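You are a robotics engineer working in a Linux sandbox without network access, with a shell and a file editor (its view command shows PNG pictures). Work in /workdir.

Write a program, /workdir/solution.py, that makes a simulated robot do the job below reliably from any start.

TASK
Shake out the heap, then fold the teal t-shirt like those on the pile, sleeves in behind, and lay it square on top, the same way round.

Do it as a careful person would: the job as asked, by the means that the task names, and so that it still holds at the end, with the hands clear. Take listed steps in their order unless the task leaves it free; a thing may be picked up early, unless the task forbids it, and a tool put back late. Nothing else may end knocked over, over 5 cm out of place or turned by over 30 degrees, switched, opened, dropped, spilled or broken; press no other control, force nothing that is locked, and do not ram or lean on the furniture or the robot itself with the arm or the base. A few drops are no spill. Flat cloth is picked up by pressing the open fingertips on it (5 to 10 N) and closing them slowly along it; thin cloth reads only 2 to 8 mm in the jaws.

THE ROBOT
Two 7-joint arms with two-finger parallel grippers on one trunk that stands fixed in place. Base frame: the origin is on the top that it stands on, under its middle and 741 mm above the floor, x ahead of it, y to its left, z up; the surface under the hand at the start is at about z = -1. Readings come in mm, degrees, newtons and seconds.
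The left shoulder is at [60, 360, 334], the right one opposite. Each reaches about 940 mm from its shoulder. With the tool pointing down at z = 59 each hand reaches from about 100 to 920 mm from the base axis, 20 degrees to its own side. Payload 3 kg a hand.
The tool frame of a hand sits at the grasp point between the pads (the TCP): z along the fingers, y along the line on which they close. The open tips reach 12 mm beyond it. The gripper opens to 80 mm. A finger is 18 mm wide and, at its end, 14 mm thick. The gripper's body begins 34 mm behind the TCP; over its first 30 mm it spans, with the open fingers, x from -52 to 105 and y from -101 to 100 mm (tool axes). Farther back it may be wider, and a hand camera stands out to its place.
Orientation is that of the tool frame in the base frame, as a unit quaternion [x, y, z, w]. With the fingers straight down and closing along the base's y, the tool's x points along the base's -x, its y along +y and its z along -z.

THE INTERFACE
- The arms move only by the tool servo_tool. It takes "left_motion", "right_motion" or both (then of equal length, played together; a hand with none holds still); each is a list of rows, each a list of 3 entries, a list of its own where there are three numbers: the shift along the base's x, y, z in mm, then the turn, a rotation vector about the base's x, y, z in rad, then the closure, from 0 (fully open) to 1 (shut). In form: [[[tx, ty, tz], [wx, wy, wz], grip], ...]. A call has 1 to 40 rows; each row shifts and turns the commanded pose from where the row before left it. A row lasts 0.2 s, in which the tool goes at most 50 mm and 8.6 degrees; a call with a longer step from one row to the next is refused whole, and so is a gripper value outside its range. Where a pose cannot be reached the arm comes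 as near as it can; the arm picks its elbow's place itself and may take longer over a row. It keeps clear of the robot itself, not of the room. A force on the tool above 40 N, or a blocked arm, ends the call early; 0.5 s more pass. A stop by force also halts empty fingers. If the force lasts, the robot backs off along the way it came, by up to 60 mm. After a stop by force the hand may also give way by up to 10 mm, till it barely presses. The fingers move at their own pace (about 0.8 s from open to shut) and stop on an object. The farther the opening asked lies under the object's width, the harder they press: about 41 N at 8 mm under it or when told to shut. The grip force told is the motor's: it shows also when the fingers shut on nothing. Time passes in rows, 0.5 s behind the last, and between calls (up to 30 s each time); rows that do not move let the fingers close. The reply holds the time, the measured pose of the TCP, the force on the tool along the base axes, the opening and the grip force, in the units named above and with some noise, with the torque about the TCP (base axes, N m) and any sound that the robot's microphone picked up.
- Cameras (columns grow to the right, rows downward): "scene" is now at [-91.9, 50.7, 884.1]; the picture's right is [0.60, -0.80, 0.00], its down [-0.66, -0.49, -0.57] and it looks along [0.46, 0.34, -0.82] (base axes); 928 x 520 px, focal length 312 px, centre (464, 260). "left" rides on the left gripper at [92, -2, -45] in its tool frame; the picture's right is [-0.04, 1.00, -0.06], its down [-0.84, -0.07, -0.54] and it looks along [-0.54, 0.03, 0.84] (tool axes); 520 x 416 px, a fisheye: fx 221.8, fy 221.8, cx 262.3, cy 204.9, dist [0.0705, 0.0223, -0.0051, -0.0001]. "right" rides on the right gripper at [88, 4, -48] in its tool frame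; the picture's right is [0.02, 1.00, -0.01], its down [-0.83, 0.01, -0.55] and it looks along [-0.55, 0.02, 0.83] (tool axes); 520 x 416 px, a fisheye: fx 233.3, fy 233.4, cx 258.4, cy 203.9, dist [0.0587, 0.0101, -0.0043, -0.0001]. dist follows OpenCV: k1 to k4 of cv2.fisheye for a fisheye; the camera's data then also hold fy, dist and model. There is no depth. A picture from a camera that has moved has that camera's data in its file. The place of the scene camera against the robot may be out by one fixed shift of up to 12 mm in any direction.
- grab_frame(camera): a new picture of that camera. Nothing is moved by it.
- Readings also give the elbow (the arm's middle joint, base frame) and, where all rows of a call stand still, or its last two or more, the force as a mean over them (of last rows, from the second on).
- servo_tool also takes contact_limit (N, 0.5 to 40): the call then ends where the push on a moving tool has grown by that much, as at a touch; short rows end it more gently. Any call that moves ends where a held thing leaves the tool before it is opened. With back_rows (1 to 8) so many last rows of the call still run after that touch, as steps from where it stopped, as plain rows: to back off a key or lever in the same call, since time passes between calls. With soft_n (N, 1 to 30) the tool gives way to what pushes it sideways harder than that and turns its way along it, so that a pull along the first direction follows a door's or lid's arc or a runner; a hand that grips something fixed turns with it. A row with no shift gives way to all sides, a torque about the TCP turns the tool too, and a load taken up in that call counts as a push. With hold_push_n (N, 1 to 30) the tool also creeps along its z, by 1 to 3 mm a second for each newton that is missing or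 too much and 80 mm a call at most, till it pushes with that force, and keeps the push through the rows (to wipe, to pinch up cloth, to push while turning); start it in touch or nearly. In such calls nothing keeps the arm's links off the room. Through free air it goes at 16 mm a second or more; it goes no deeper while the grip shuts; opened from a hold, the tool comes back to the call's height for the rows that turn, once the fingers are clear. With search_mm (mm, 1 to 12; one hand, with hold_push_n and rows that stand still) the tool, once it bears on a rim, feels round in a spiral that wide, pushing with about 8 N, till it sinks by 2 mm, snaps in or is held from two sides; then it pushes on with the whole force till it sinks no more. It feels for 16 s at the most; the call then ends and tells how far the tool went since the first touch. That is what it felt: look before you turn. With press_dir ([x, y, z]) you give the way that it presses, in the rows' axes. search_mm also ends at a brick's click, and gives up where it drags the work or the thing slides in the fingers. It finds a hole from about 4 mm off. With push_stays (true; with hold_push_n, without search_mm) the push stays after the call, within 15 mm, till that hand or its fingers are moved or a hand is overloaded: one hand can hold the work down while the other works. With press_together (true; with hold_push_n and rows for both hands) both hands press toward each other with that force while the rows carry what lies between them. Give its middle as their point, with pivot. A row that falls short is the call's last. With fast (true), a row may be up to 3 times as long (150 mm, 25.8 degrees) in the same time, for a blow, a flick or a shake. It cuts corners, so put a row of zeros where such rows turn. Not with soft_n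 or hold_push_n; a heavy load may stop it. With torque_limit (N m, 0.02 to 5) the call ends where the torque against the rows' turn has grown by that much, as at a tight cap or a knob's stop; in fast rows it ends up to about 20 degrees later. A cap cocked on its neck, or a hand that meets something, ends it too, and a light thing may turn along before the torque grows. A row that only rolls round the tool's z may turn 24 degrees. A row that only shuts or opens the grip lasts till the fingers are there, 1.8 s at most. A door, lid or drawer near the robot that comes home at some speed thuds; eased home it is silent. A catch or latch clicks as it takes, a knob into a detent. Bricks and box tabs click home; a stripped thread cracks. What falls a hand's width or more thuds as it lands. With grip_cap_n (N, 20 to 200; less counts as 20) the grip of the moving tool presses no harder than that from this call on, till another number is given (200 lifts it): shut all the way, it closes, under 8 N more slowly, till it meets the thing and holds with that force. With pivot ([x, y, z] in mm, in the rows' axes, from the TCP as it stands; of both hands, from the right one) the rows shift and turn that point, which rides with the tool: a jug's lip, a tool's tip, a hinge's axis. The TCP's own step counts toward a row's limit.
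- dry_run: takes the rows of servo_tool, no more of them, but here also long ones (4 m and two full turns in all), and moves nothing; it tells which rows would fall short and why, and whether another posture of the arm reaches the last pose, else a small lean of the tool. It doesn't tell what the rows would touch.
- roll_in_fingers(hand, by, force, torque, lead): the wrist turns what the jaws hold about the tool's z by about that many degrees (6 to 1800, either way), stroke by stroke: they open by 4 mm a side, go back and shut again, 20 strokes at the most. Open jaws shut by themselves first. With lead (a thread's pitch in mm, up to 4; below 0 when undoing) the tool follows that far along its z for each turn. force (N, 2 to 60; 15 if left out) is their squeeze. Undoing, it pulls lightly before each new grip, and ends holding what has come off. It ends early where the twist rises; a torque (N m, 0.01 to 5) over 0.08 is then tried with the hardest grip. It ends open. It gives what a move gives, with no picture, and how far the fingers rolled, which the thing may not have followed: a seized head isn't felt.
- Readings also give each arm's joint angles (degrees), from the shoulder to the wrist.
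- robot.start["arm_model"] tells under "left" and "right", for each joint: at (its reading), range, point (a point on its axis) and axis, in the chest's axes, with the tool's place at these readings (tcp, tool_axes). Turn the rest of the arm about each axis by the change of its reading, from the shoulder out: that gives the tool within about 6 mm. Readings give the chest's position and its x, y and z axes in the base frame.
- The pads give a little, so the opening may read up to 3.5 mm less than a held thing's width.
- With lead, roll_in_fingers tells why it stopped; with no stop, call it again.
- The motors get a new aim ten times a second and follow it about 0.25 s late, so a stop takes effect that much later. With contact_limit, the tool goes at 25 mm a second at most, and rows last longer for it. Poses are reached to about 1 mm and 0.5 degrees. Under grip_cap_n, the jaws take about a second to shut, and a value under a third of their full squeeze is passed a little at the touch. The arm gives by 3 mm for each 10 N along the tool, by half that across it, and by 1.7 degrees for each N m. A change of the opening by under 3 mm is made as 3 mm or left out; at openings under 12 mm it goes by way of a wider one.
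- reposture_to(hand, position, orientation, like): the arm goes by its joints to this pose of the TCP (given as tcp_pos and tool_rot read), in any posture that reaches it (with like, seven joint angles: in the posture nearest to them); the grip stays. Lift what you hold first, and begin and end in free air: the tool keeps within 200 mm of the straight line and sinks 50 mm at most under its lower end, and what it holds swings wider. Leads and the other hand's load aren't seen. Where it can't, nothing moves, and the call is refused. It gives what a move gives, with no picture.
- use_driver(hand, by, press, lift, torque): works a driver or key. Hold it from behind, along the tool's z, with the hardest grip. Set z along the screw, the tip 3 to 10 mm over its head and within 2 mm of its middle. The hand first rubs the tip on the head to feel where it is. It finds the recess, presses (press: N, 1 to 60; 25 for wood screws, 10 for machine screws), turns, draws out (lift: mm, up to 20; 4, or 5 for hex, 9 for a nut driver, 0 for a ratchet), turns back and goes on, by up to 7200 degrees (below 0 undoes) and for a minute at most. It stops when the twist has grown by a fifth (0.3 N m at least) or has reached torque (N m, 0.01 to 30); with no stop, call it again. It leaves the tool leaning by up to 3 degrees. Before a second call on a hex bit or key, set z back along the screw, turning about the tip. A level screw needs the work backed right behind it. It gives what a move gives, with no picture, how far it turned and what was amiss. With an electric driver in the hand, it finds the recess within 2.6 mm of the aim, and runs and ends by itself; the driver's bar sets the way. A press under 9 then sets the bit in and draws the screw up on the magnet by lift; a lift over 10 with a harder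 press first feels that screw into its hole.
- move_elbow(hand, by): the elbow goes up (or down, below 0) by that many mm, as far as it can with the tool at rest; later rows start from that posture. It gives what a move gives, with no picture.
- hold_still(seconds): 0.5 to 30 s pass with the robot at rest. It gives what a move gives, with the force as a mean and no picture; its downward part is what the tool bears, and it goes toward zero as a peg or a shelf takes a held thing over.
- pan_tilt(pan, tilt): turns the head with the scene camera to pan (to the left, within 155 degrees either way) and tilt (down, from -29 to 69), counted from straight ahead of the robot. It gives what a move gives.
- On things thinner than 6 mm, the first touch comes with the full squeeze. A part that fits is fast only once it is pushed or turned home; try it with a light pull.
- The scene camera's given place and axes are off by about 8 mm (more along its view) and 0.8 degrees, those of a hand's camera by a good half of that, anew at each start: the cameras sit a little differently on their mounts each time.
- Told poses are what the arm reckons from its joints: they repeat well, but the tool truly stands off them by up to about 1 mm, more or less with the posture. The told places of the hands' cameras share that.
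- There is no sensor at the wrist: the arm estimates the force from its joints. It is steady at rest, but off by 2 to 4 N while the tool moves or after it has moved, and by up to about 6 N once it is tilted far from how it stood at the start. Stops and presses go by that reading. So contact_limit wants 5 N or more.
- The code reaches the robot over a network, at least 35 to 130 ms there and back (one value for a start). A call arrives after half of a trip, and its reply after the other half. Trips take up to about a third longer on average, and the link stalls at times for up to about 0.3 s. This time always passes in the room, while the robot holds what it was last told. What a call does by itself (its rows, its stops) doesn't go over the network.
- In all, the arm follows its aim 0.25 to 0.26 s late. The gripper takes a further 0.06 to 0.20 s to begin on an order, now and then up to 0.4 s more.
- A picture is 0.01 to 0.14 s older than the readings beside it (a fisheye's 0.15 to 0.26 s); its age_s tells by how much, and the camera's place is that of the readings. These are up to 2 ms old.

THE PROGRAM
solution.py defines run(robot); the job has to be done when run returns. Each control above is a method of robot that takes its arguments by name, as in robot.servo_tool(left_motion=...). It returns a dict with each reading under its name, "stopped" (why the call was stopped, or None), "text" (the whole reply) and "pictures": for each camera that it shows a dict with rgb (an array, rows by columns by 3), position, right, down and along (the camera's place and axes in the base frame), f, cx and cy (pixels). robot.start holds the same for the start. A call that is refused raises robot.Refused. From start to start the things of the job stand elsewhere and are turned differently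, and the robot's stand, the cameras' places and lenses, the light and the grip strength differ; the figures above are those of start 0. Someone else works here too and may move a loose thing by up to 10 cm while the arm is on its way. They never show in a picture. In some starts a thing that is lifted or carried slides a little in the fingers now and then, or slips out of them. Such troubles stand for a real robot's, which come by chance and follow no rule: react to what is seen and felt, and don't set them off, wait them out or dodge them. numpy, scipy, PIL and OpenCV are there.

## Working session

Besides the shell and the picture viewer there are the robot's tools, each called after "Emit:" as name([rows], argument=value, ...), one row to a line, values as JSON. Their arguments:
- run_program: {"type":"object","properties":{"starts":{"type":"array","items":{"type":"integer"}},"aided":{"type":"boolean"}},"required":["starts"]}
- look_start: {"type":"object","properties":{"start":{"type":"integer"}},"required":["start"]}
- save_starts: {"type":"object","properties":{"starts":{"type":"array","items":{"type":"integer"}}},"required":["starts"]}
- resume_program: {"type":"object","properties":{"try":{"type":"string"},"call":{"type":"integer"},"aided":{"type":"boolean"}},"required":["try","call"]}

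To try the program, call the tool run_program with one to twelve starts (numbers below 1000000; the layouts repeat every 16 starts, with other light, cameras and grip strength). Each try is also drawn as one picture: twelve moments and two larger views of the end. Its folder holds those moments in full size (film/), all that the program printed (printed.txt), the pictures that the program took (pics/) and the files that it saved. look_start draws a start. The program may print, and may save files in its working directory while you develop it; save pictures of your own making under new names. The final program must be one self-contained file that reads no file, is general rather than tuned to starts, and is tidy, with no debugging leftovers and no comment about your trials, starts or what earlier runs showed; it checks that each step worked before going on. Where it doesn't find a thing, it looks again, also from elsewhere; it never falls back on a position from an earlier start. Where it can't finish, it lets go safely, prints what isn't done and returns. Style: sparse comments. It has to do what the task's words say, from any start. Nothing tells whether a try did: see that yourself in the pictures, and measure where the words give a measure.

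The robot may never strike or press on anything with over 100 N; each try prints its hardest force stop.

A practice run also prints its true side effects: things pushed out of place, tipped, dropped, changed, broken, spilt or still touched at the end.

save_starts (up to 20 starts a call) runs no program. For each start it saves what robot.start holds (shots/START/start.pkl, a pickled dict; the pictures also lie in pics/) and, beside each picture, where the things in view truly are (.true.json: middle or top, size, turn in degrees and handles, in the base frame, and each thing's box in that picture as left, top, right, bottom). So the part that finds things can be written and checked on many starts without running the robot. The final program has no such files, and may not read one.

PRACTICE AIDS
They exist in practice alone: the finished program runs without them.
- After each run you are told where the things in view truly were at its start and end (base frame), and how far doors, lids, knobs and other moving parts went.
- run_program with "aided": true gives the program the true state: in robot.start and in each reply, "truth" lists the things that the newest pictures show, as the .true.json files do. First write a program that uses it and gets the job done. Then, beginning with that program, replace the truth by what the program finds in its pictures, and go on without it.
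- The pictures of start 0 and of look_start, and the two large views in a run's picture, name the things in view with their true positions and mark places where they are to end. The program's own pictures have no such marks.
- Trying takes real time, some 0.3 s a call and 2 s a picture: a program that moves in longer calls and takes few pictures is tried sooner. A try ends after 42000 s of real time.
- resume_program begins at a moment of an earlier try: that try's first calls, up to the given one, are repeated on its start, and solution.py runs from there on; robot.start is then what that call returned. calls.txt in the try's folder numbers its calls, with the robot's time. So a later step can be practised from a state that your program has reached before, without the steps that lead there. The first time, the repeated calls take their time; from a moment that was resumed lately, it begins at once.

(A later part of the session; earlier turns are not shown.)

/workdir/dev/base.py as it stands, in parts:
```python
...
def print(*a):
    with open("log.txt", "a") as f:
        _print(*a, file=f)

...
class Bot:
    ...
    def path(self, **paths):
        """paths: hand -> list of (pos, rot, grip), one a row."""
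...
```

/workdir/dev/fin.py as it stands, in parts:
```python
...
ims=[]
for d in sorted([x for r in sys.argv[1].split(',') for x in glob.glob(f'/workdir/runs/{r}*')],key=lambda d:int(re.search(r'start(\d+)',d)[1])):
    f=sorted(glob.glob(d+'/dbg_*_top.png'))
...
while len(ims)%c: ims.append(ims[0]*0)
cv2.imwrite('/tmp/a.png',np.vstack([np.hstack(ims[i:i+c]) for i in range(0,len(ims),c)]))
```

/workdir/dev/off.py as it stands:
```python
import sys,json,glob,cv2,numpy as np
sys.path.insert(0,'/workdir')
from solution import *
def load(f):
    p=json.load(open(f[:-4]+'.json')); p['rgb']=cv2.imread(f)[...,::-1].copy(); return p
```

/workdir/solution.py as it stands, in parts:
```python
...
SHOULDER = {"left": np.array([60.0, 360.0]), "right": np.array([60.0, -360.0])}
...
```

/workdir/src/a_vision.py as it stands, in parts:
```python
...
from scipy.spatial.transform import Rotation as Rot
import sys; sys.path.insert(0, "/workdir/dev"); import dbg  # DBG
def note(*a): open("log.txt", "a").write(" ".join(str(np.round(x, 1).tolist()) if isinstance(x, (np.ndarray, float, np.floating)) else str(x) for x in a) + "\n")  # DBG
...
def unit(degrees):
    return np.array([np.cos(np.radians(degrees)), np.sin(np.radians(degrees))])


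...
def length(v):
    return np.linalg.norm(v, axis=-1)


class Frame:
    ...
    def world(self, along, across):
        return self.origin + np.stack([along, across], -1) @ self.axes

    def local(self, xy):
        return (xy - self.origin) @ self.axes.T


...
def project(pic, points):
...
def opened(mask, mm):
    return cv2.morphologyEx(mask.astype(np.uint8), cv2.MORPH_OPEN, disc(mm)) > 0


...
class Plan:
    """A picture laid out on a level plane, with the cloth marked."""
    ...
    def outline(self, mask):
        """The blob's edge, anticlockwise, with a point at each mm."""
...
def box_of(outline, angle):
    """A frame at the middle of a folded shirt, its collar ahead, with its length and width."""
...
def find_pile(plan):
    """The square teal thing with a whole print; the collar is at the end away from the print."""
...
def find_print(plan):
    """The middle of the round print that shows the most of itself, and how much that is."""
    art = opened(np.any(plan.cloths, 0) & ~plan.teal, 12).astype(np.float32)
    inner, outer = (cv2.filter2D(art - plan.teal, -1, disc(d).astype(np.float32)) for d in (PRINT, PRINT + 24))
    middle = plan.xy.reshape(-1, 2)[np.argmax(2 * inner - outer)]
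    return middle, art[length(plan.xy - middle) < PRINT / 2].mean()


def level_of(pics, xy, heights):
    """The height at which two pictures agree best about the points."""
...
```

Emit:
run_program(starts=[68,69,70,71])

```text
start 68: the program ran to its end; ended at 1294 s after 529 calls; force stops 0; side effects: none; picture: runs/061_start68/film.png
truly, at the start (base frame, mm): teal t-shirt middle [389.0, 273.0, 24.0], its own corners (two of the hem, then the upper outer ends) [[312.0, 253.0, -6.0], [381.0, 275.0, -6.0], [456.0, 186.0, -6.0], [320.0, 338.0, -6.0]], the middle of its top edge [475.0, 267.0, -2.0], 21% lying open; centre cap middle [461.0, 517.0, 12.0], turned 82.0 degrees; hour hand middle [409.0, 510.0, 10.0], turned 172.0 degrees; quarter marker middle [362.0, 502.0, 8.0], turned 82.0 degrees; hour marker middle [367.0, 541.0, 8.0], turned 82.0 degrees; hour marker middle [356.0, 462.0, 8.0], turned 82.0 degrees; dial nut middle [470.0, 577.0, 10.0], turned 82.0 degrees; hour marker middle [373.0, 581.0, 8.0], turned 82.0 degrees; quarter marker middle [320.0, 508.0, 8.0], turned 82.0 degrees; hour marker middle [326.0, 547.0, 8.0], turned 82.0 degrees; clock parts board middle [445.0, 550.0, 1.0], turned -98.0 degrees; hour marker middle [314.0, 468.0, 8.0], turned 82.0 degrees; hour marker middle [332.0, 587.0, 8.0], turned 82.0 degrees; quarter marker middle [379.0, 620.0, 8.0], turned 82.0 degrees; minute hand middle [426.0, 622.0, 10.0], turned 172.0 degrees; clock movement middle [544.0, 581.0, 24.0], turned -98.0 degrees
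truly, at the end (base frame, mm): teal t-shirt middle [358.0, 53.0, -1.0], its own corners (two of the hem, then the upper outer ends) [[450.0, -165.0, -6.0], [223.0, -105.0, 5.0], [229.0, 228.0, 5.0], [528.0, 64.0, -6.0]], the middle of its top edge [412.0, 217.0, -6.0], 79% lying open; yellow towel middle [392.0, -437.0, 17.0], its own corners [[301.0, -385.0, 14.0], [347.0, -494.0, -7.0], [492.0, -435.0, -7.0], [341.0, -362.0, -7.0]], 19% lying open
Setback in folding the second side: the first side did not fold over
Setback in shaking out and halving the shirt: the hem did not come free
Setback in shaking out and halving the shirt: the hem did not come free
Setback in shaking out and halving the shirt: the hem did not come free
Setback in shaking out and halving the shirt: the cloth lies where no hand can take it
Setback in shaking out and halving the shirt: an arm fell short of its pose
Setback in shaking out and halving the shirt: an arm fell short of its pose
Setback in shaking out and halving the shirt: an arm fell short of its pose
Setback in shaking out and halving the shirt: an arm fell short of its pose
Setback in shaking out and halving the shirt: an arm fell short of its pose
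Not done: shaking out and halving the shirt, folding the first side, folding the second side, laying it on the pile, squaring it, smoothing it

start 69: the program ran to its end; ended at 267 s after 114 calls; force stops 0; side effects: none; picture: runs/061_start69/film.png
truly, at the start (base frame, mm): teal t-shirt middle [483.0, 270.0, 25.0], its own corners (two of the hem, then the upper outer ends) [[409.0, 297.0, -5.0], [478.0, 276.0, -5.0], [489.0, 160.0, -5.0], [463.0, 362.0, -5.0]], the middle of its top edge [551.0, 216.0, -1.0], 20% lying open; hour marker middle [356.0, 529.0, 9.0], turned 83.0 degrees; quarter marker middle [351.0, 490.0, 9.0], turned 83.0 degrees; hour hand middle [399.0, 499.0, 11.0], turned 173.0 degrees; hour marker middle [315.0, 534.0, 9.0], turned 83.0 degrees; hour marker middle [361.0, 569.0, 9.0], turned 83.0 degrees; quarter marker middle [310.0, 495.0, 9.0], turned 83.0 degrees; hour marker middle [347.0, 450.0, 9.0], turned 83.0 degrees; hour marker middle [319.0, 574.0, 9.0], turned 83.0 degrees; hour marker middle [305.0, 455.0, 9.0], turned 83.0 degrees; centre cap middle [450.0, 508.0, 12.0], turned 83.0 degrees; quarter marker middle [366.0, 609.0, 9.0], turned 83.0 degrees; quarter marker middle [324.0, 614.0, 9.0], turned 83.0 degrees; clock parts board middle [434.0, 540.0, 2.0], turned -97.0 degrees; dial nut middle [458.0, 567.0, 11.0], turned 83.0 degrees; minute hand middle [413.0, 612.0, 11.0], turned 173.0 degrees
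truly, at the end (base frame, mm): teal t-shirt middle [145.0, 561.0, 33.0], its own corners (two of the hem, then the upper outer ends) [[218.0, 603.0, 40.0], [192.0, 525.0, 37.0], [189.0, 601.0, 27.0], [151.0, 516.0, 32.0]], the middle of its top edge [263.0, 549.0, 26.0], 27% lying open; folded teal t-shirt middle [145.0, 563.0, 14.0]; hour marker middle [319.0, 574.0, 9.0], turned 83.0 degrees; quarter marker middle [324.0, 614.0, 9.0], turned 83.0 degrees; hour marker middle [315.0, 534.0, 9.0], turned 83.0 degrees; hour marker middle [329.0, 653.0, 9.0], turned 83.0 degrees; quarter marker middle [310.0, 495.0, 9.0], turned 83.0 degrees; hour marker middle [361.0, 569.0, 9.0], turned 83.0 degrees; quarter marker middle [366.0, 609.0, 9.0], turned 83.0 degrees; hour marker middle [356.0, 529.0, 9.0], turned 83.0 degrees; hour marker middle [305.0, 455.0, 9.0], turned 83.0 degrees; quarter marker middle [351.0, 490.0, 9.0], turned 83.0 degrees; hour marker middle [347.0, 450.0, 9.0], turned 83.0 degrees; yellow towel middle [403.0, -448.0, 18.0], its own corners [[310.0, -398.0, 15.0], [359.0, -506.0, -6.0], [503.0, -444.0, -6.0], [350.0, -375.0, -6.0]], 19% lying open; minute hand middle [413.0, 612.0, 11.0], turned 173.0 degrees; hour hand middle [399.0, 499.0, 11.0], turned 173.0 degrees
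The shirt lies folded on the pile.

start 70: the program ran to its end; ended at 250 s after 109 calls; force stops 0; side effects: none; picture: runs/061_start70/film.png
truly, at the start (base frame, mm): teal t-shirt middle [467.0, 243.0, 26.0], its own corners (two of the hem, then the upper outer ends) [[388.0, 254.0, -5.0], [461.0, 248.0, -5.0], [497.0, 137.0, -5.0], [428.0, 329.0, -5.0]], the middle of its top edge [545.0, 205.0, -1.0], 21% lying open; centre cap middle [418.0, 514.0, 13.0], turned 86.0 degrees; dial nut middle [422.0, 574.0, 11.0], turned 86.0 degrees; hour hand middle [367.0, 503.0, 11.0], turned 176.0 degrees; hour marker middle [323.0, 530.0, 10.0], turned 86.0 degrees; hour marker middle [326.0, 570.0, 10.0], turned 86.0 degrees; quarter marker middle [321.0, 491.0, 10.0], turned 86.0 degrees; clock parts board middle [400.0, 546.0, 3.0], turned -94.0 degrees; clock movement middle [496.0, 584.0, 26.0], turned -94.0 degrees; rubber washer middle [426.0, 634.0, 10.0], turned 86.0 degrees; minute hand middle [375.0, 616.0, 11.0], turned 176.0 degrees; quarter marker middle [328.0, 610.0, 10.0], turned 86.0 degrees; hour marker middle [318.0, 451.0, 10.0], turned 86.0 degrees; hour marker middle [281.0, 533.0, 10.0], turned 86.0 degrees; hour marker middle [284.0, 573.0, 10.0], turned 86.0 degrees; quarter marker middle [279.0, 493.0, 10.0], turned 86.0 degrees
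truly, at the end (base frame, mm): teal t-shirt middle [92.0, 618.0, 35.0], its own corners (two of the hem, then the upper outer ends) [[162.0, 669.0, 26.0], [158.0, 590.0, 36.0], [101.0, 693.0, 25.0], [113.0, 573.0, 36.0]], the middle of its top edge [190.0, 617.0, 27.0], 23% lying open; folded teal t-shirt middle [106.0, 610.0, 16.0]; folded teal t-shirt middle [112.0, 616.0, 1.0]; hour marker middle [289.0, 653.0, 10.0], turned 86.0 degrees; quarter marker middle [286.0, 613.0, 10.0], turned 86.0 degrees; hour marker middle [284.0, 573.0, 10.0], turned 86.0 degrees; hour marker middle [331.0, 650.0, 10.0], turned 86.0 degrees; hour marker middle [281.0, 533.0, 10.0], turned 86.0 degrees; quarter marker middle [328.0, 610.0, 10.0], turned 86.0 degrees; hour marker middle [326.0, 570.0, 10.0], turned 86.0 degrees; quarter marker middle [279.0, 493.0, 10.0], turned 86.0 degrees; yellow towel middle [426.0, -442.0, 18.0], its own corners [[331.0, -398.0, 16.0], [386.0, -503.0, -5.0], [526.0, -432.0, -5.0], [370.0, -372.0, -5.0]], 19% lying open; hour marker middle [323.0, 530.0, 10.0], turned 86.0 degrees; minute hand middle [375.0, 616.0, 11.0], turned 176.0 degrees; hour marker middle [276.0, 453.0, 10.0], turned 86.0 degrees; quarter marker middle [321.0, 491.0, 10.0], turned 86.0 degrees
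The shirt lies folded on the pile.

start 71: the program ran to its end; ended at 255 s after 150 calls; force stops 0; side effects: none; picture: runs/061_start71/film.png
truly, at the start (base frame, mm): teal t-shirt middle [375.0, 449.0, 28.0], its own corners (two of the hem, then the upper outer ends) [[299.0, 426.0, -2.0], [368.0, 451.0, -2.0], [446.0, 365.0, -3.0], [304.0, 511.0, -3.0]], the middle of its top edge [462.0, 447.0, 2.0], 21% lying open; centre cap middle [300.0, 717.0, 15.0], turned 96.0 degrees; hour marker middle [212.0, 636.0, 12.0], turned 96.0 degrees; hour hand middle [252.0, 697.0, 13.0], turned -174.0 degrees; quarter marker middle [208.0, 676.0, 12.0], turned 96.0 degrees; hour marker middle [170.0, 632.0, 12.0], turned 96.0 degrees; clock movement middle [364.0, 799.0, 28.0], turned -84.0 degrees; dial nut middle [293.0, 776.0, 14.0], turned 96.0 degrees; clock parts board middle [277.0, 744.0, 5.0], turned -84.0 degrees; hour marker middle [203.0, 716.0, 12.0], turned 96.0 degrees; quarter marker middle [166.0, 671.0, 12.0], turned 96.0 degrees
truly, at the end (base frame, mm): teal t-shirt middle [375.0, 449.0, 28.0], its own corners (two of the hem, then the upper outer ends) [[299.0, 426.0, -2.0], [368.0, 451.0, -2.0], [446.0, 365.0, -3.0], [304.0, 511.0, -3.0]], the middle of its top edge [462.0, 447.0, 2.0], 21% lying open; hour marker middle [212.0, 636.0, 12.0], turned 96.0 degrees; hour marker middle [170.0, 632.0, 12.0], turned 96.0 degrees; quarter marker middle [208.0, 676.0, 12.0], turned 96.0 degrees; centre cap middle [300.0, 717.0, 15.0], turned 96.0 degrees; hour hand middle [252.0, 697.0, 13.0], turned -174.0 degrees; quarter marker middle [166.0, 671.0, 12.0], turned 96.0 degrees; hour marker middle [203.0, 716.0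, 12.0], turned 96.0 degrees; clock parts board middle [277.0, 744.0, 5.0], turned -84.0 degrees; hour marker middle [162.0, 711.0, 12.0], turned 96.0 degrees; dial nut middle [293.0, 776.0, 14.0], turned 96.0 degrees; hour marker middle [199.0, 755.0, 12.0], turned 96.0 degrees; hour marker middle [157.0, 751.0, 12.0], turned 96.0 degrees; clock movement middle [364.0, 799.0, 28.0], turned -84.0 degrees; quarter marker middle [194.0, 795.0, 12.0], turned 96.0 degrees; minute hand middle [239.0, 809.0, 13.0], turned -174.0 degrees
Setback in shaking out and halving the shirt: the shirt has moved
Setback in shaking out and halving the shirt: the shirt has moved
Setback in shaking out and halving the shirt: the shirt has moved
Setback in shaking out and halving the shirt: the shirt has moved
Setback in shaking out and halving the shirt: the shirt has moved
Setback in shaking out and halving the shirt: the shirt has moved
Setback in shaking out and halving the shirt: the shirt has moved
Setback in shaking out and halving the shirt: the shirt has moved
Setback in shaking out and halving the shirt: the shirt has moved
Setback in shaking out and halving the shirt: the shirt has moved
Not done: shaking out and halving the shirt, folding the first side, folding the second side, laying it on the pile, squaring it, smoothing it
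```

```bash
cd /workdir && cat > dev/p.py <<'E'
# p.py RUNDIR cam cols width from to : montage of raw pictures
import sys,glob,os,cv2,numpy as np
d,cam,cols,w=sys.argv[1],sys.argv[2],int(sys.argv[3]),int(sys.argv[4]); a,b=(map(int,sys.argv[5:7]) if len(sys.argv)>5 else (1,9999))
ims=[]
for f in sorted(glob.glob(f'/workdir/runs/{d}/pics/*_{cam}.png')):
    n=int(os.path.basename(f).split('_')[0])
    if a<=n<=b:
        im=cv2.resize(cv2.imread(f),(w,w*4//5),interpolation=cv2.INTER_AREA)[::-1,::-1].copy()
        cv2.putText(im,os.path.basename(f)[:-4],(3,14),0,.45,(255,255,255),1); ims.append(im)
while len(ims)%cols: ims.append(ims[0]*0)
cv2.imwrite('/tmp/a.png',np.vstack([np.hstack(ims[i:i+cols]) for i in range(0,len(ims),cols)]))
E
python3 dev/p.py 061_start71 '*' 5 380 20 42; cp /tmp/a.png /tmp/b.png; python3 dev/p.py 061_start70 '*' 5 380 50 200; cp /tmp/a.png /tmp/c.png; python3 dev/p.py 061_start68 right 8 240 40 600; head -c 600 runs/061_start68/calls.txt; sed -n 66,84p runs/061_start68/calls.txt | cut -c1-200
```

```text
1 1.2 s pan_tilt
2 3.0 s servo_tool
3 4.8 s servo_tool
4 4.9 s grab_frame
5 7.8 s servo_tool
6 13.1 s servo_tool
7 14.5 s servo_tool
8 18.0 s servo_tool
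9 19.5 s reposture_to
10 19.6 s grab_frame
11 22.5 s servo_tool
12 22.6 s grab_frame
13 24.4 s servo_tool
14 24.5 s grab_frame
15 27.7 s servo_tool
16 29.2 s reposture_to
17 32.2 s servo_tool
18 32.3 s grab_frame
19 35.5 s servo_tool
20 37.3 s servo_tool
21 37.4 s grab_frame
22 39.4 s servo_tool
23 43.2 s servo_tool
24 43.3 s grab_frame
25 48.4 s servo_tool
26 50.4 s servo_tool
27 52.2 s servo_tool
28 62.7 s servo_tool
29 64.1 s servo_tool
30 66 142.5 s servo_tool
67 145.5 s servo_tool
68 146.8 s reposture_to
69 146.9 s grab_frame
70 150.0 s servo_tool
71 153.0 s servo_tool
72 156.0 s servo_tool
73 158.6 s servo_tool
74 159.6 s servo_tool
75 161.2 s servo_tool
76 165.5 s servo_tool
77 169.3 s servo_tool
78 170.8 s reposture_to
79 170.9 s grab_frame
80 173.0 s servo_tool
81 173.8 s servo_tool
82 174.8 s servo_tool
83 175.6 s servo_tool
84 176.4 s reposture_to
```

View /tmp/a.png

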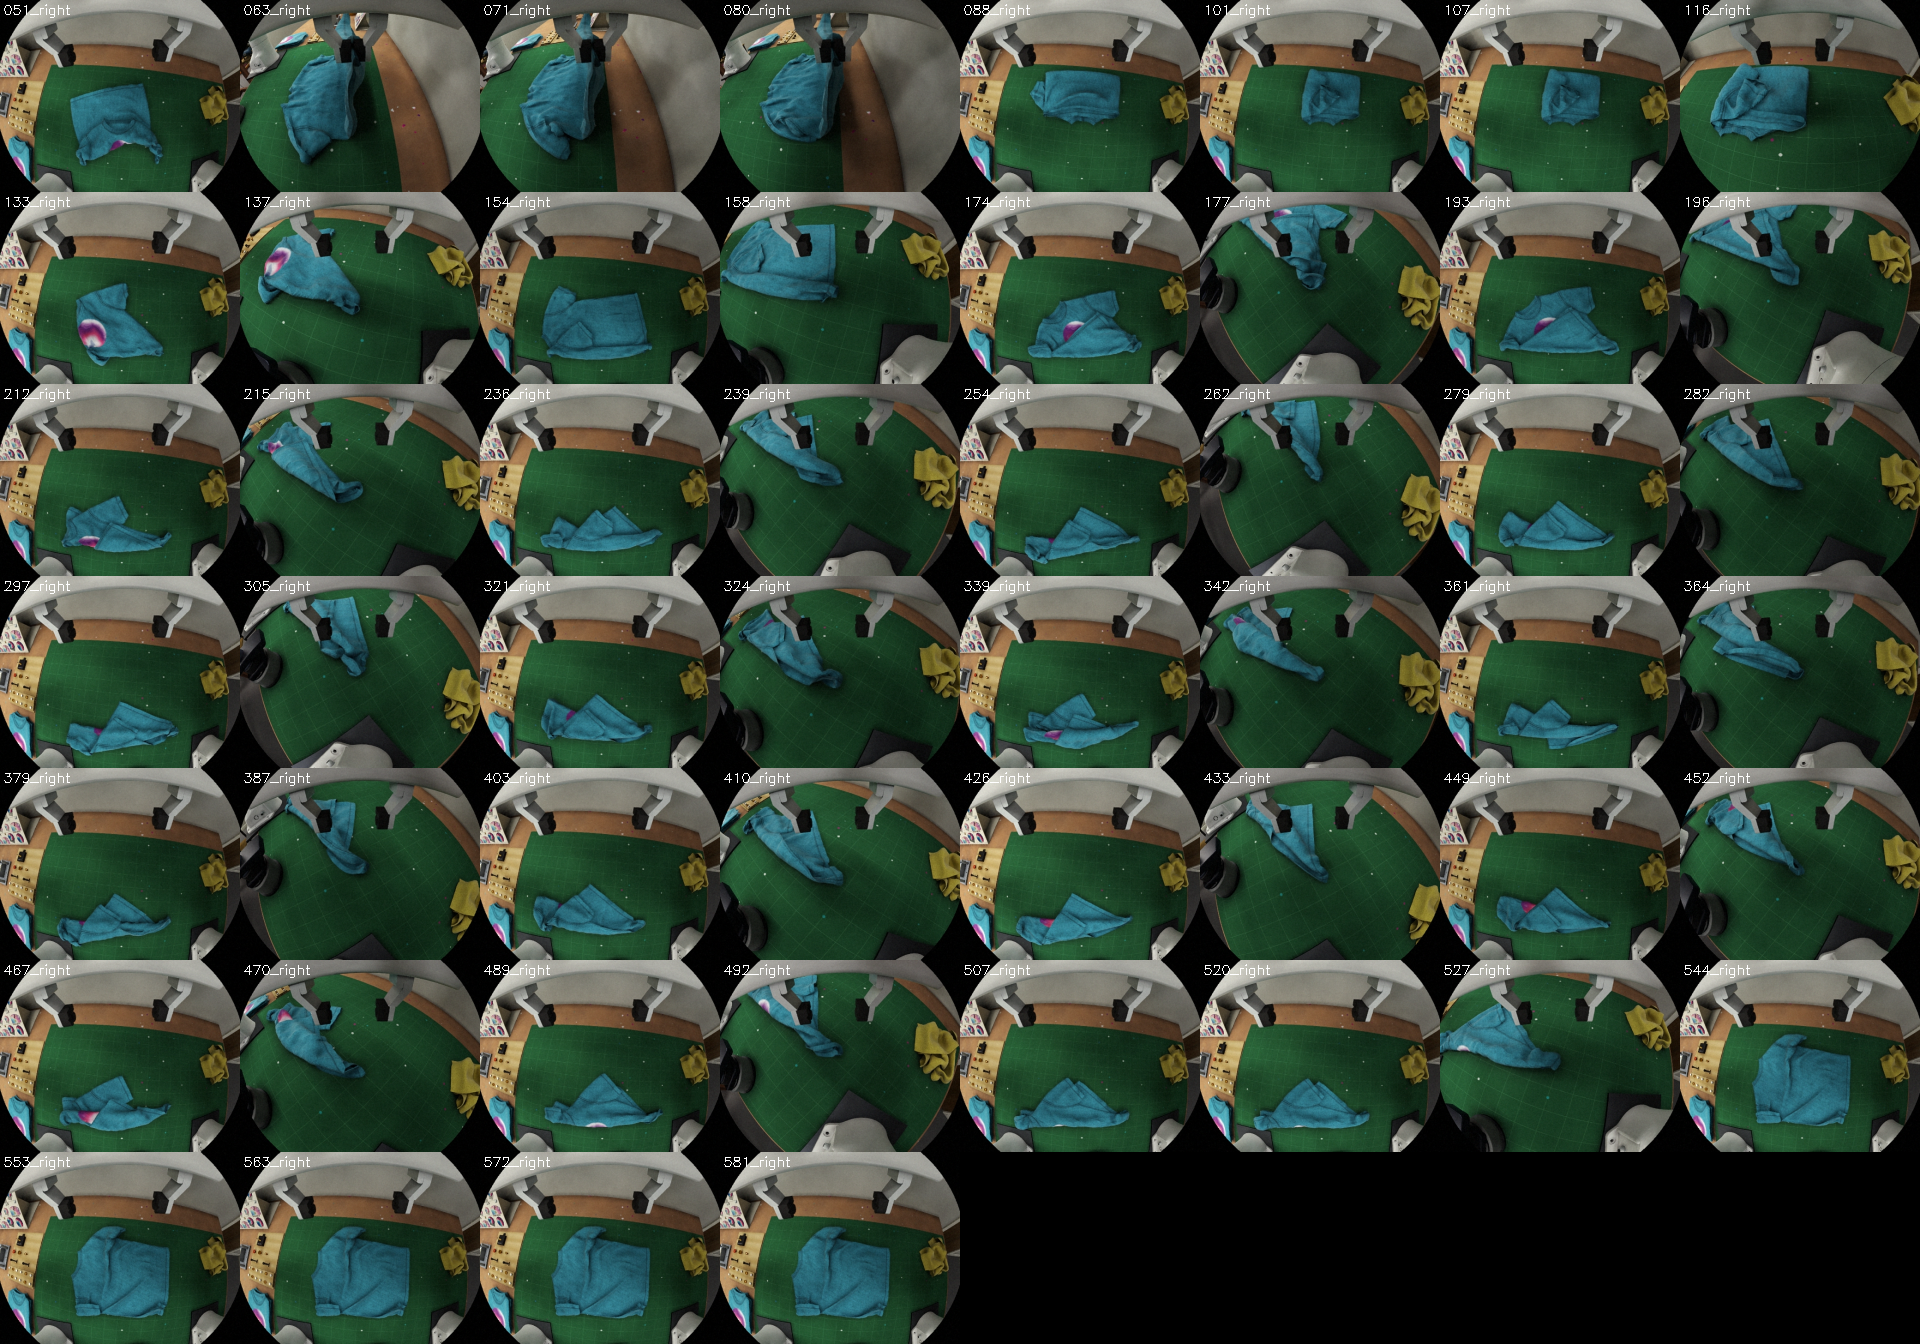

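View /tmp/b.png

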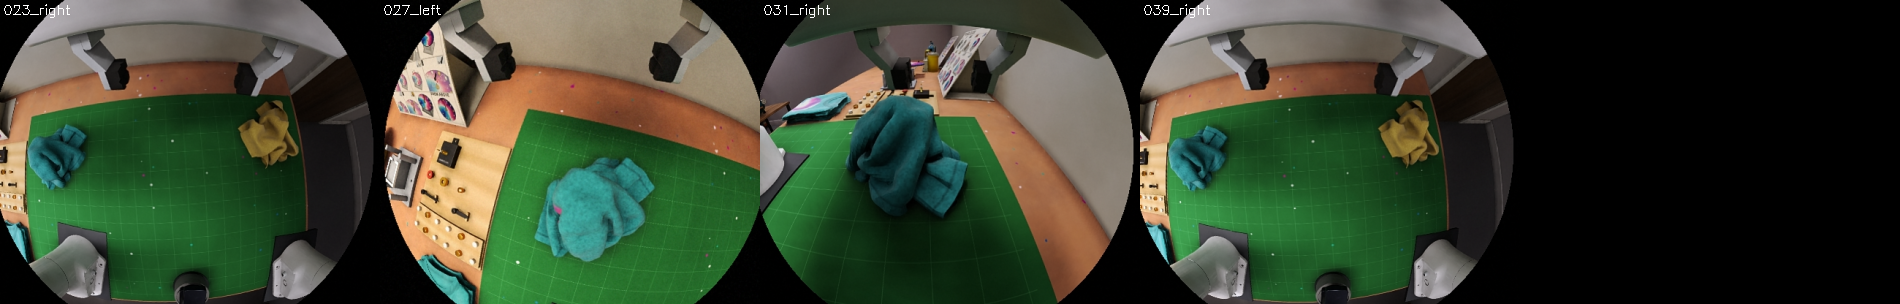

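View /tmp/c.png

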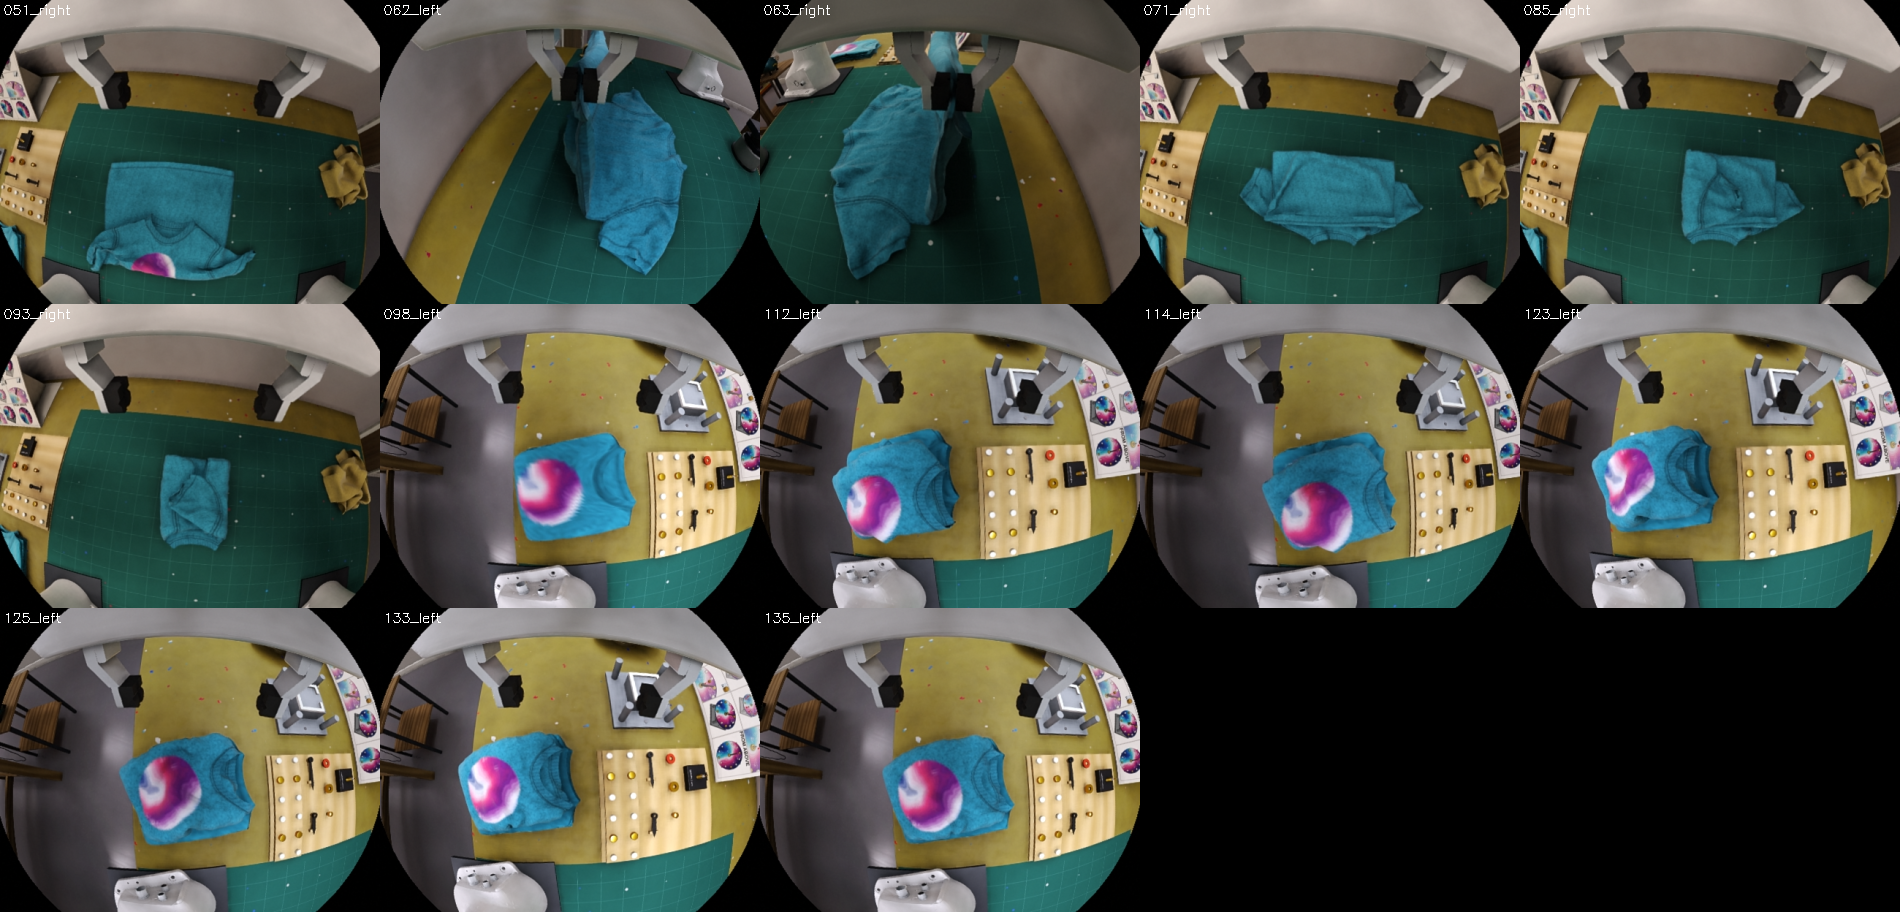

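```bash
cd /workdir && cat > dev/ev.py <<'E'
# ev.py RUN[,RUN] cols [all] : pile-frame views of the end of unaided runs, from their pictures
import sys,os,re; sys.path.insert(0,'/workdir/dev')
from off import *
ims=[]
for d in sorted([x for r in sys.argv[1].split(',') for x in glob.glob(f'/workdir/runs/{r}*')],key=lambda d:int(re.search(r'start(\d+)',d)[1])):
    fs=sorted(glob.glob(d+'/pics/*_left.png'),key=lambda f:int(os.path.basename(f).split('_')[0]))[1:]; P=[load(f) for f in fs]
    fr=find_pile(Plan(P[0],22,SHOULDER['left']+270*unit(90),400))[0]
    a,b=np.mgrid[-80:30:3,-55:55:3].reshape(2,-1)
    top=level_of(P[1:3],fr.world(a,b),np.arange(0,120.))
    fr,L,W=find_pile(Plan(P[2],top-12,fr.origin,260)); art=fr.local(find_print(Plan(P[2],top,fr.origin,200))[0])
    same=[i for i in range(3,len(P)) if length(np.array(P[i]['position'])-P[2]['position'])<25 and length(np.array(P[i-1]['position'])-P[1]['position'])<30]
    for i in (same if len(sys.argv)>3 else same[-1:]):
        z=level_of(P[i-1:i+1],fr.world(a,b),np.arange(0,150.))
        pl=Plan(P[i],top+12,fr.origin,260); m,sh=find_print(Plan(P[i],z,fr.origin,200))
        loc=fr.local(pl.outline(min(pl.cloths,key=lambda c:length(pl.xy[c].mean(0)-fr.origin))))
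        print(d.split('start')[1],'pile %dx%d'%(L,W),'thick %d'%(z-top),'print',np.round(fr.local(m)-art),'shown %.2f'%sh,'extent',np.round(loc.min(0)),np.round(loc.max(0)))
        g=np.arange(150,-150,-.75); T,S=np.meshgrid(g,g,indexing='ij')
        u,v=project(P[i],np.dstack([fr.world(T,S),0*T+top+12]))
        im=cv2.remap(P[i]['rgb'],u.astype('f4'),v.astype('f4'),cv2.INTER_CUBIC)
        im=np.clip(im*np.clip(190/np.percentile(im[100:300,100:300].max(2),80),1,2.2),0,255).astype('u1')
        q=lambda s,t:(int((150-s)/.75),int((150-t)/.75))
        cv2.rectangle(im,q(W/2,L/2),q(-W/2,-L/2),(255,255,0),1); cv2.putText(im,d.split('start')[1],(3,16),0,.55,(0,0,0),2)
        ims.append(im[...,::-1])
c=int(sys.argv[2])
while len(ims)%c: ims.append(ims[0]*0)
cv2.imwrite('/tmp/a.png',np.vstack([np.hstack(ims[i:i+c]) for i in range(0,len(ims),c)]))
E
python3 dev/ev.py 061 4 all; cat > /tmp/t.py <<'E'
import sys; sys.path.insert(0,'/workdir/dev')
from off import *
ims=[]
for f,z,c,h in (('70/pics/093',-5+12,(360,40),170),('69/pics/0%s'%'93',-6+12,(360,40),170),('68/pics/051',-7+4,(360,40),300),('68/pics/063',-3,(360,40),300),('71/pics/031',1,(440,380),150)):
    fs=glob.glob('/workdir/runs/061_start'+f+'_right.png') or sorted(glob.glob('/workdir/runs/061_start69/pics/*_right.png'))[-1:]
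    pl=Plan(load(fs[0]),z,c,h); im=pl.rgb.copy(); im[pl.teal^ndimage.binary_erosion(pl.teal)]=255
    if h==170: print(box_of(pl.outline(pl.cloths[0]),180)[1:])
    ims.append(cv2.resize(np.clip(im[::-1,::-1,::-1]*1.5,0,255).astype('u1'),(400,400)))
pl=Plan(load('/workdir/runs/061_start68/pics/062_left.png'),-3,(360,40),300); ims.append(cv2.resize(np.clip(pl.rgb[::-1,::-1,::-1]*1.5,0,255).astype('u1'),(400,400)))
cv2.imwrite('/tmp/b.png',np.vstack([np.hstack(ims[:3]),np.hstack(ims[3:])]))
E
python3 /tmp/t.py
```

```text
69 pile 221x193 thick 49 print [ 26. -55.] shown 0.89 extent [-123. -120.] [146.  95.]
69 pile 221x193 thick 41 print [ 25. -26.] shown 0.96 extent [-126. -108.] [137.  95.]
69 pile 221x193 thick 35 print [26. -4.] shown 0.98 extent [-116.  -92.] [134.  99.]
70 pile 215x184 thick 44 print [  8. -44.] shown 0.85 extent [-128. -103.] [107.  87.]
70 pile 215x184 thick 43 print [11.  3.] shown 0.81 extent [-127.  -86.] [106.  98.]
70 pile 215x184 thick 29 print [ 4. -0.] shown 0.92 extent [-122.  -84.] [105.  96.]
(np.float64(214.3067062955477), np.float64(163.02150028432436))
(np.float64(240.08269540314146), np.float64(186.23519026162205))
```

View /tmp/a.png

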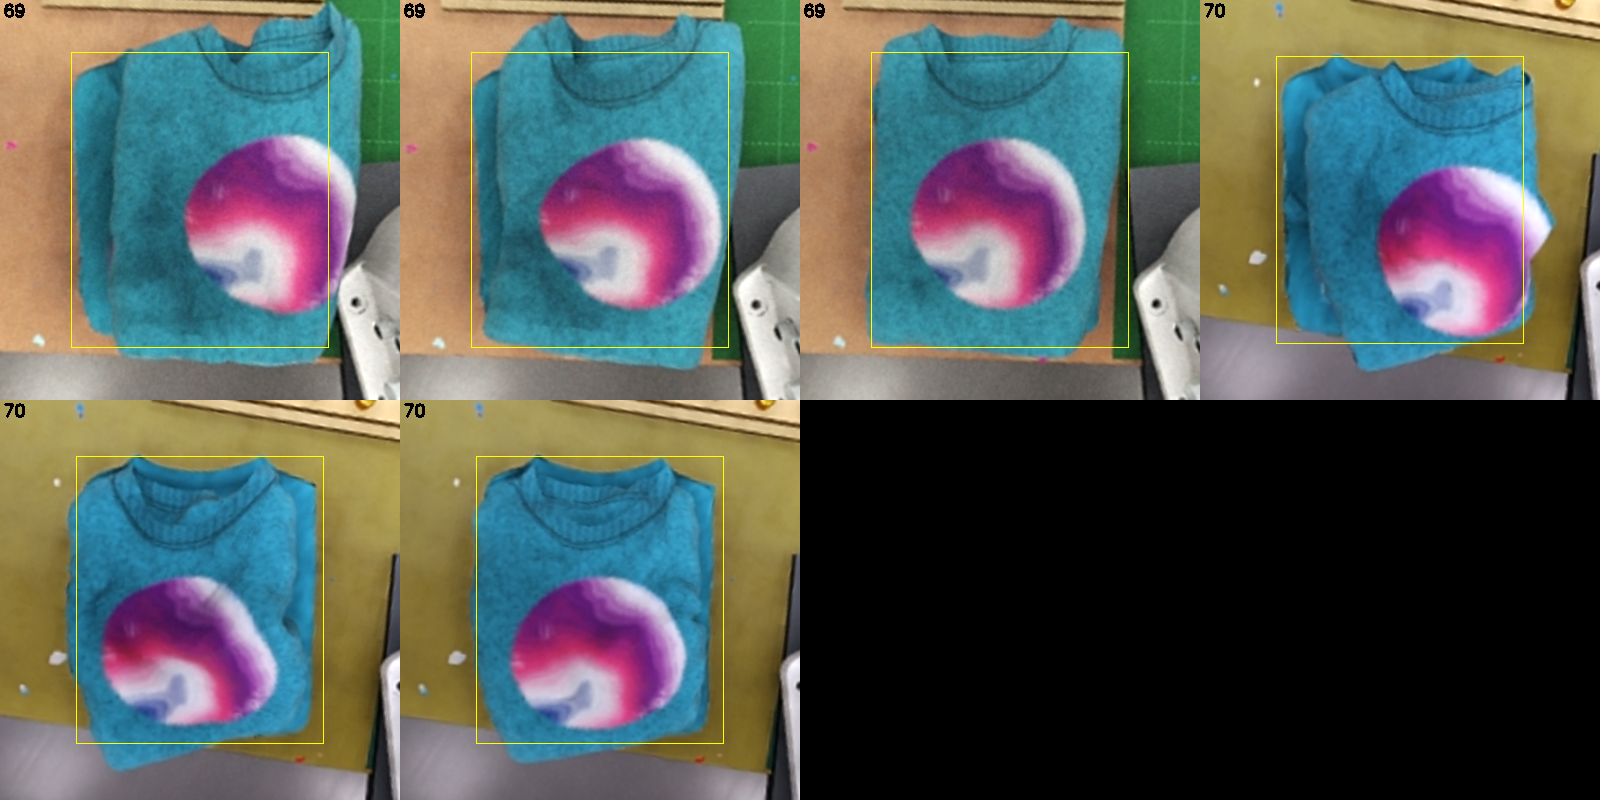

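View /tmp/b.png

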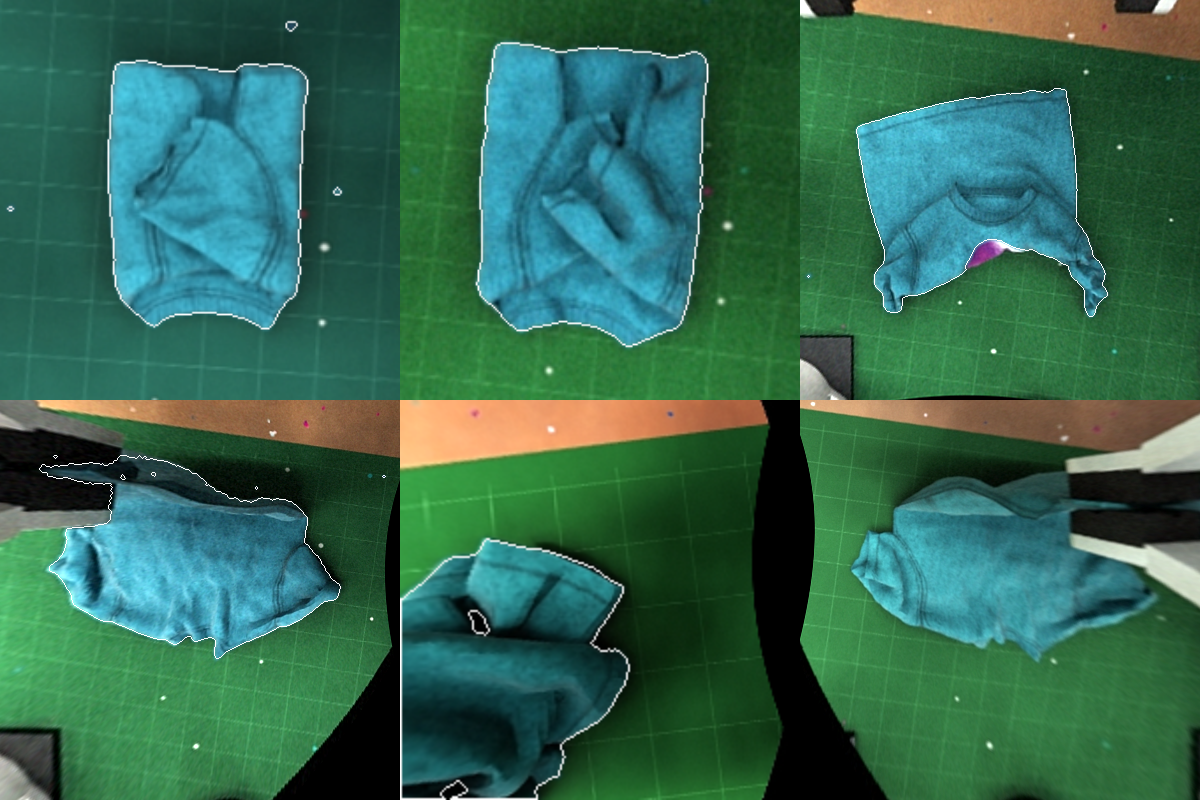

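```bash
cd /workdir && cat > /tmp/t.py <<'E'
import glob,re,numpy as np,sys,json
for d in sorted(glob.glob('/workdir/runs/05[89]*')+glob.glob('/workdir/runs/060*')):
    L=[l for l in open(d+'/log.txt') if '.hang<shake_out' in l]
    l=L[1]; p=[np.array(eval(x)) for x in re.findall(r' [lr](\[[^]]*\])',l)]; f=[eval(x)[1] for x in re.findall(r' f(\[[^]]*\])',l)]
    print(d[-2:],int(np.linalg.norm(p[0]-p[1])/2),f,'S' if 'STOP' in l else '',end='; ')
print()
sys.path.insert(0,'/workdir/dev')
from off import *
import os
for d in sorted(glob.glob('/workdir/runs/06[01]*')):
    fs=sorted(glob.glob(d+'/pics/*_left.png'))[1:4]; P=[load(f) for f in fs]
    fr=find_pile(Plan(P[0],22,SHOULDER['left']+270*unit(90),400))[0]
    a,b=np.mgrid[-80:30:3,-55:55:3].reshape(2,-1)
    t=[level_of([P[i],P[j]],fr.world(a,b),np.arange(0,120.)) for i,j in ((1,2),(0,1))]
    tr=re.search(r'piletruth.*top (\d+)',open(d+'/log.txt').read())[1] if os.path.exists(d+'/log.txt') else ''
    print(d[-2:],t,'true',tr,'age',[p.get('age_s') for p in P],np.round(find_pile(Plan(P[2],t[0]-12,fr.origin,260))[1:]))
E
python3 /tmp/t.py
```

```text
12 207 [-3, 4] S; 14 204 [-1, 2] S; 15 207 [-5, 4] S; 17 208 [-2, 4] S; 18 207 [-3, 2] S; 19 199 [-2, 2] S; 20 209 [-2, 3] S; 21 202 [-2, -1] S; 22 194 [0, 0] S; 23 209 [-3, 6] S; 25 200 [-1, 2] S; 28 199 [0, 0] S; 24 196 [-2, 2] S; 26 198 [-2, 2] S; 27 162 [2, 0] S; 29 208 [-1, 2] S; 30 218 [-2, 4] S; 31 160 [3, 1] S; 32 203 [-2, 3] S; 33 213 [-1, 1] S; 34 203 [-4, 4] S; 35 201 [-2, 2] S; 37 212 [-3, 4] S; 52 210 [-4, 4] S; 56 201 [-3, 3] S; 57 201 [0, 2] S; 58 210 [-4, 3] S; 59 209 [-1, 2] S; 60 197 [-1, 2] S; 61 212 [-4, 3] S; 62 209 [-3, 3] S; 63 210 [-4, 1] S; 64 183 [0, 1] S; 65 208 [-4, 2] S; 66 211 [-5, 6] S; 67 211 [-4, 4] S; 
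56 [np.float64(17.0), np.float64(22.0)] true 32 age [0.18, 0.164, 0.158] [217. 188.]
57 [np.float64(34.0), np.float64(38.0)] true 40 age [0.256, 0.236, 0.231] [216. 187.]
58 [np.float64(30.0), np.float64(13.0)] true 30 age [0.185, 0.168, 0.187] [211. 182.]
59 [np.float64(21.0), np.float64(26.0)] true 31 age [0.243, 0.243, 0.239] [210. 182.]
60 [np.float64(28.0), np.float64(28.0)] true 39 age [0.226, 0.241, 0.236] [209. 180.]
61 [np.float64(25.0), np.float64(27.0)] true 36 age [0.187, 0.207, 0.197] [213. 186.]
62 [np.float64(27.0), np.float64(0.0)] true 30 age [0.206, 0.216, 0.209] [212. 186.]
63 [np.float64(33.0), np.float64(37.0)] true 38 age [0.163, 0.17, 0.181] [215. 185.]
64 [np.float64(35.0), np.float64(29.0)] true 39 age [0.178, 0.174, 0.171] [212. 182.]
65 [np.float64(24.0), np.float64(21.0)] true 35 age [0.174, 0.177, 0.184] [214. 187.]
66 [np.float64(34.0), np.float64(26.0)] true 38 age [0.172, 0.174, 0.169] [210. 184.]
67 [np.float64(35.0), np.float64(37.0)] true 36 age [0.251, 0.253, 0.245] [210. 183.]
68 [np.float64(25.0), np.float64(25.0)] true  age [0.192, 0.176, 0.203] [211. 184.]
69 [np.float64(7.0), np.float64(15.0)] true  age [0.233, 0.23, 0.247] [221. 193.]
70 [np.float64(17.0), np.float64(19.0)] true  age [0.242, 0.238, 0.238] [215. 185.]
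71 [np.float64(40.0), np.float64(40.0)] true  age [0.157, 0.172, 0.177] [212. 185.]
```

```bash
cd /workdir && for r in 059 060; do for d in runs/${r}_*; do grep -E "^pile " $d/log.txt | head -1 | awk '{printf "%s/%s/%s ",$(NF-2),$(NF-1),$NF}'; done; echo; done; cat > /tmp/t.py <<'E'
import sys,re,os; sys.path.insert(0,'/workdir/dev')
from off import *
for d in sorted(glob.glob('/workdir/runs/059*')+glob.glob('/workdir/runs/06[01]*')):
    fs=sorted(glob.glob(d+'/pics/*_left.png'))[1:4]; P=[load(f) for f in fs]
    fr=find_pile(Plan(P[0],22,SHOULDER['left']+270*unit(90),400))[0]
    a,b=np.mgrid[-80:30:3,-55:55:3].reshape(2,-1)
    tab=float(re.search(r'^survey (\S+)',open(d+'/log.txt').read(),re.M)[1]) if os.path.exists(d+'/log.txt') else {'68':-7,'69':-6,'70':-5,'71':-3}[d[-2:]]
    t=level_of(P[1:],fr.world(a,b),np.arange(0,120.))
    pl=[Plan(p,tab,fr.origin,300) for p in P[1:]]
    seen=np.all([ndimage.binary_erosion(p.rgb.max(2)>0,iterations=20) for p in pl],0)
    m=ndimage.binary_dilation(opened(pl[0].mat&pl[1].mat,12),iterations=8)&seen&(np.abs(fr.local(pl[0].xy)).max(-1)>135)
    z=level_of(P[1:],pl[0].xy[m][::3],np.arange(-50,40.)) if m.sum()>100 else np.nan
    print(d[-2:],'top %.0f mat %.0f diff %.0f n %d'%(t-tab,z-tab,t-z,m.sum()),end=' | ')
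E
python3 /tmp/t.py
```

```text
212.1/182.8/28.0 212.8/183.8/25.0 214.7/185.2/27.0 213.6/186.5/32.0 215.0/187.9/42.0 211.2/182.1/31.0 212.1/183.1/27.0 214.6/187.6/38.0 212.5/185.3/23.0 211.2/185.1/25.0 210.5/184.3/39.0 211.0/183.7/40.0 
218.0/188.2/24.0 215.9/186.9/34.0 210.2/181.7/40.0 210.1/181.7/30.0 209.1/180.1/29.0 213.4/186.4/29.0 211.9/185.5/37.0 214.4/185.3/35.0 211.8/182.6/35.0 214.4/187.0/29.0 210.4/184.7/35.0 209.6/182.7/40.0 
24 top 28 mat 25 diff 3 n 15333 | 26 top 25 mat -9 diff 34 n 14066 | 27 top 27 mat -8 diff 35 n 13144 | 29 top 32 mat -7 diff 39 n 20448 | 30 top 41 mat 16 diff 25 n 11799 | 31 top 31 mat 2 diff 29 n 7554 | 32 top 27 mat -1 diff 28 n 15733 | 33 top 38 mat 11 diff 27 n 11433 | 34 top 24 mat -8 diff 32 n 18729 | 35 top 26 mat -12 diff 38 n 23355 | 37 top 39 mat 6 diff 33 n 16997 | 52 top 40 mat 17 diff 23 n 15093 | 56 top 25 mat -7 diff 32 n 11297 | 57 top 34 mat 4 diff 30 n 11994 | 58 top 39 mat -26 diff 65 n 11899 | 59 top 30 mat -41 diff 71 n 14306 | 60 top 29 mat -49 diff 78 n 16575 | 61 top 29 mat -12 diff 41 n 20141 | 62 top 36 mat 8 diff 28 n 13356 | 63 top 35 mat 2 diff 33 n 7247 | 64 top 36 mat 8 diff 28 n 12810 | 65 top 29 mat 8 diff 21 n 10725 | 66 top 35 mat 0 diff 35 n 19003 | 67 top 39 mat 5 diff 34 n 21666 | 68 top 32 mat 3 diff 29 n 15722 | 69 top 13 mat -15 diff 28 n 16352 | 70 top 22 mat -4 diff 26 n 10455 | 71 top 43 mat 9 diff 34 n 24450 | 
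```

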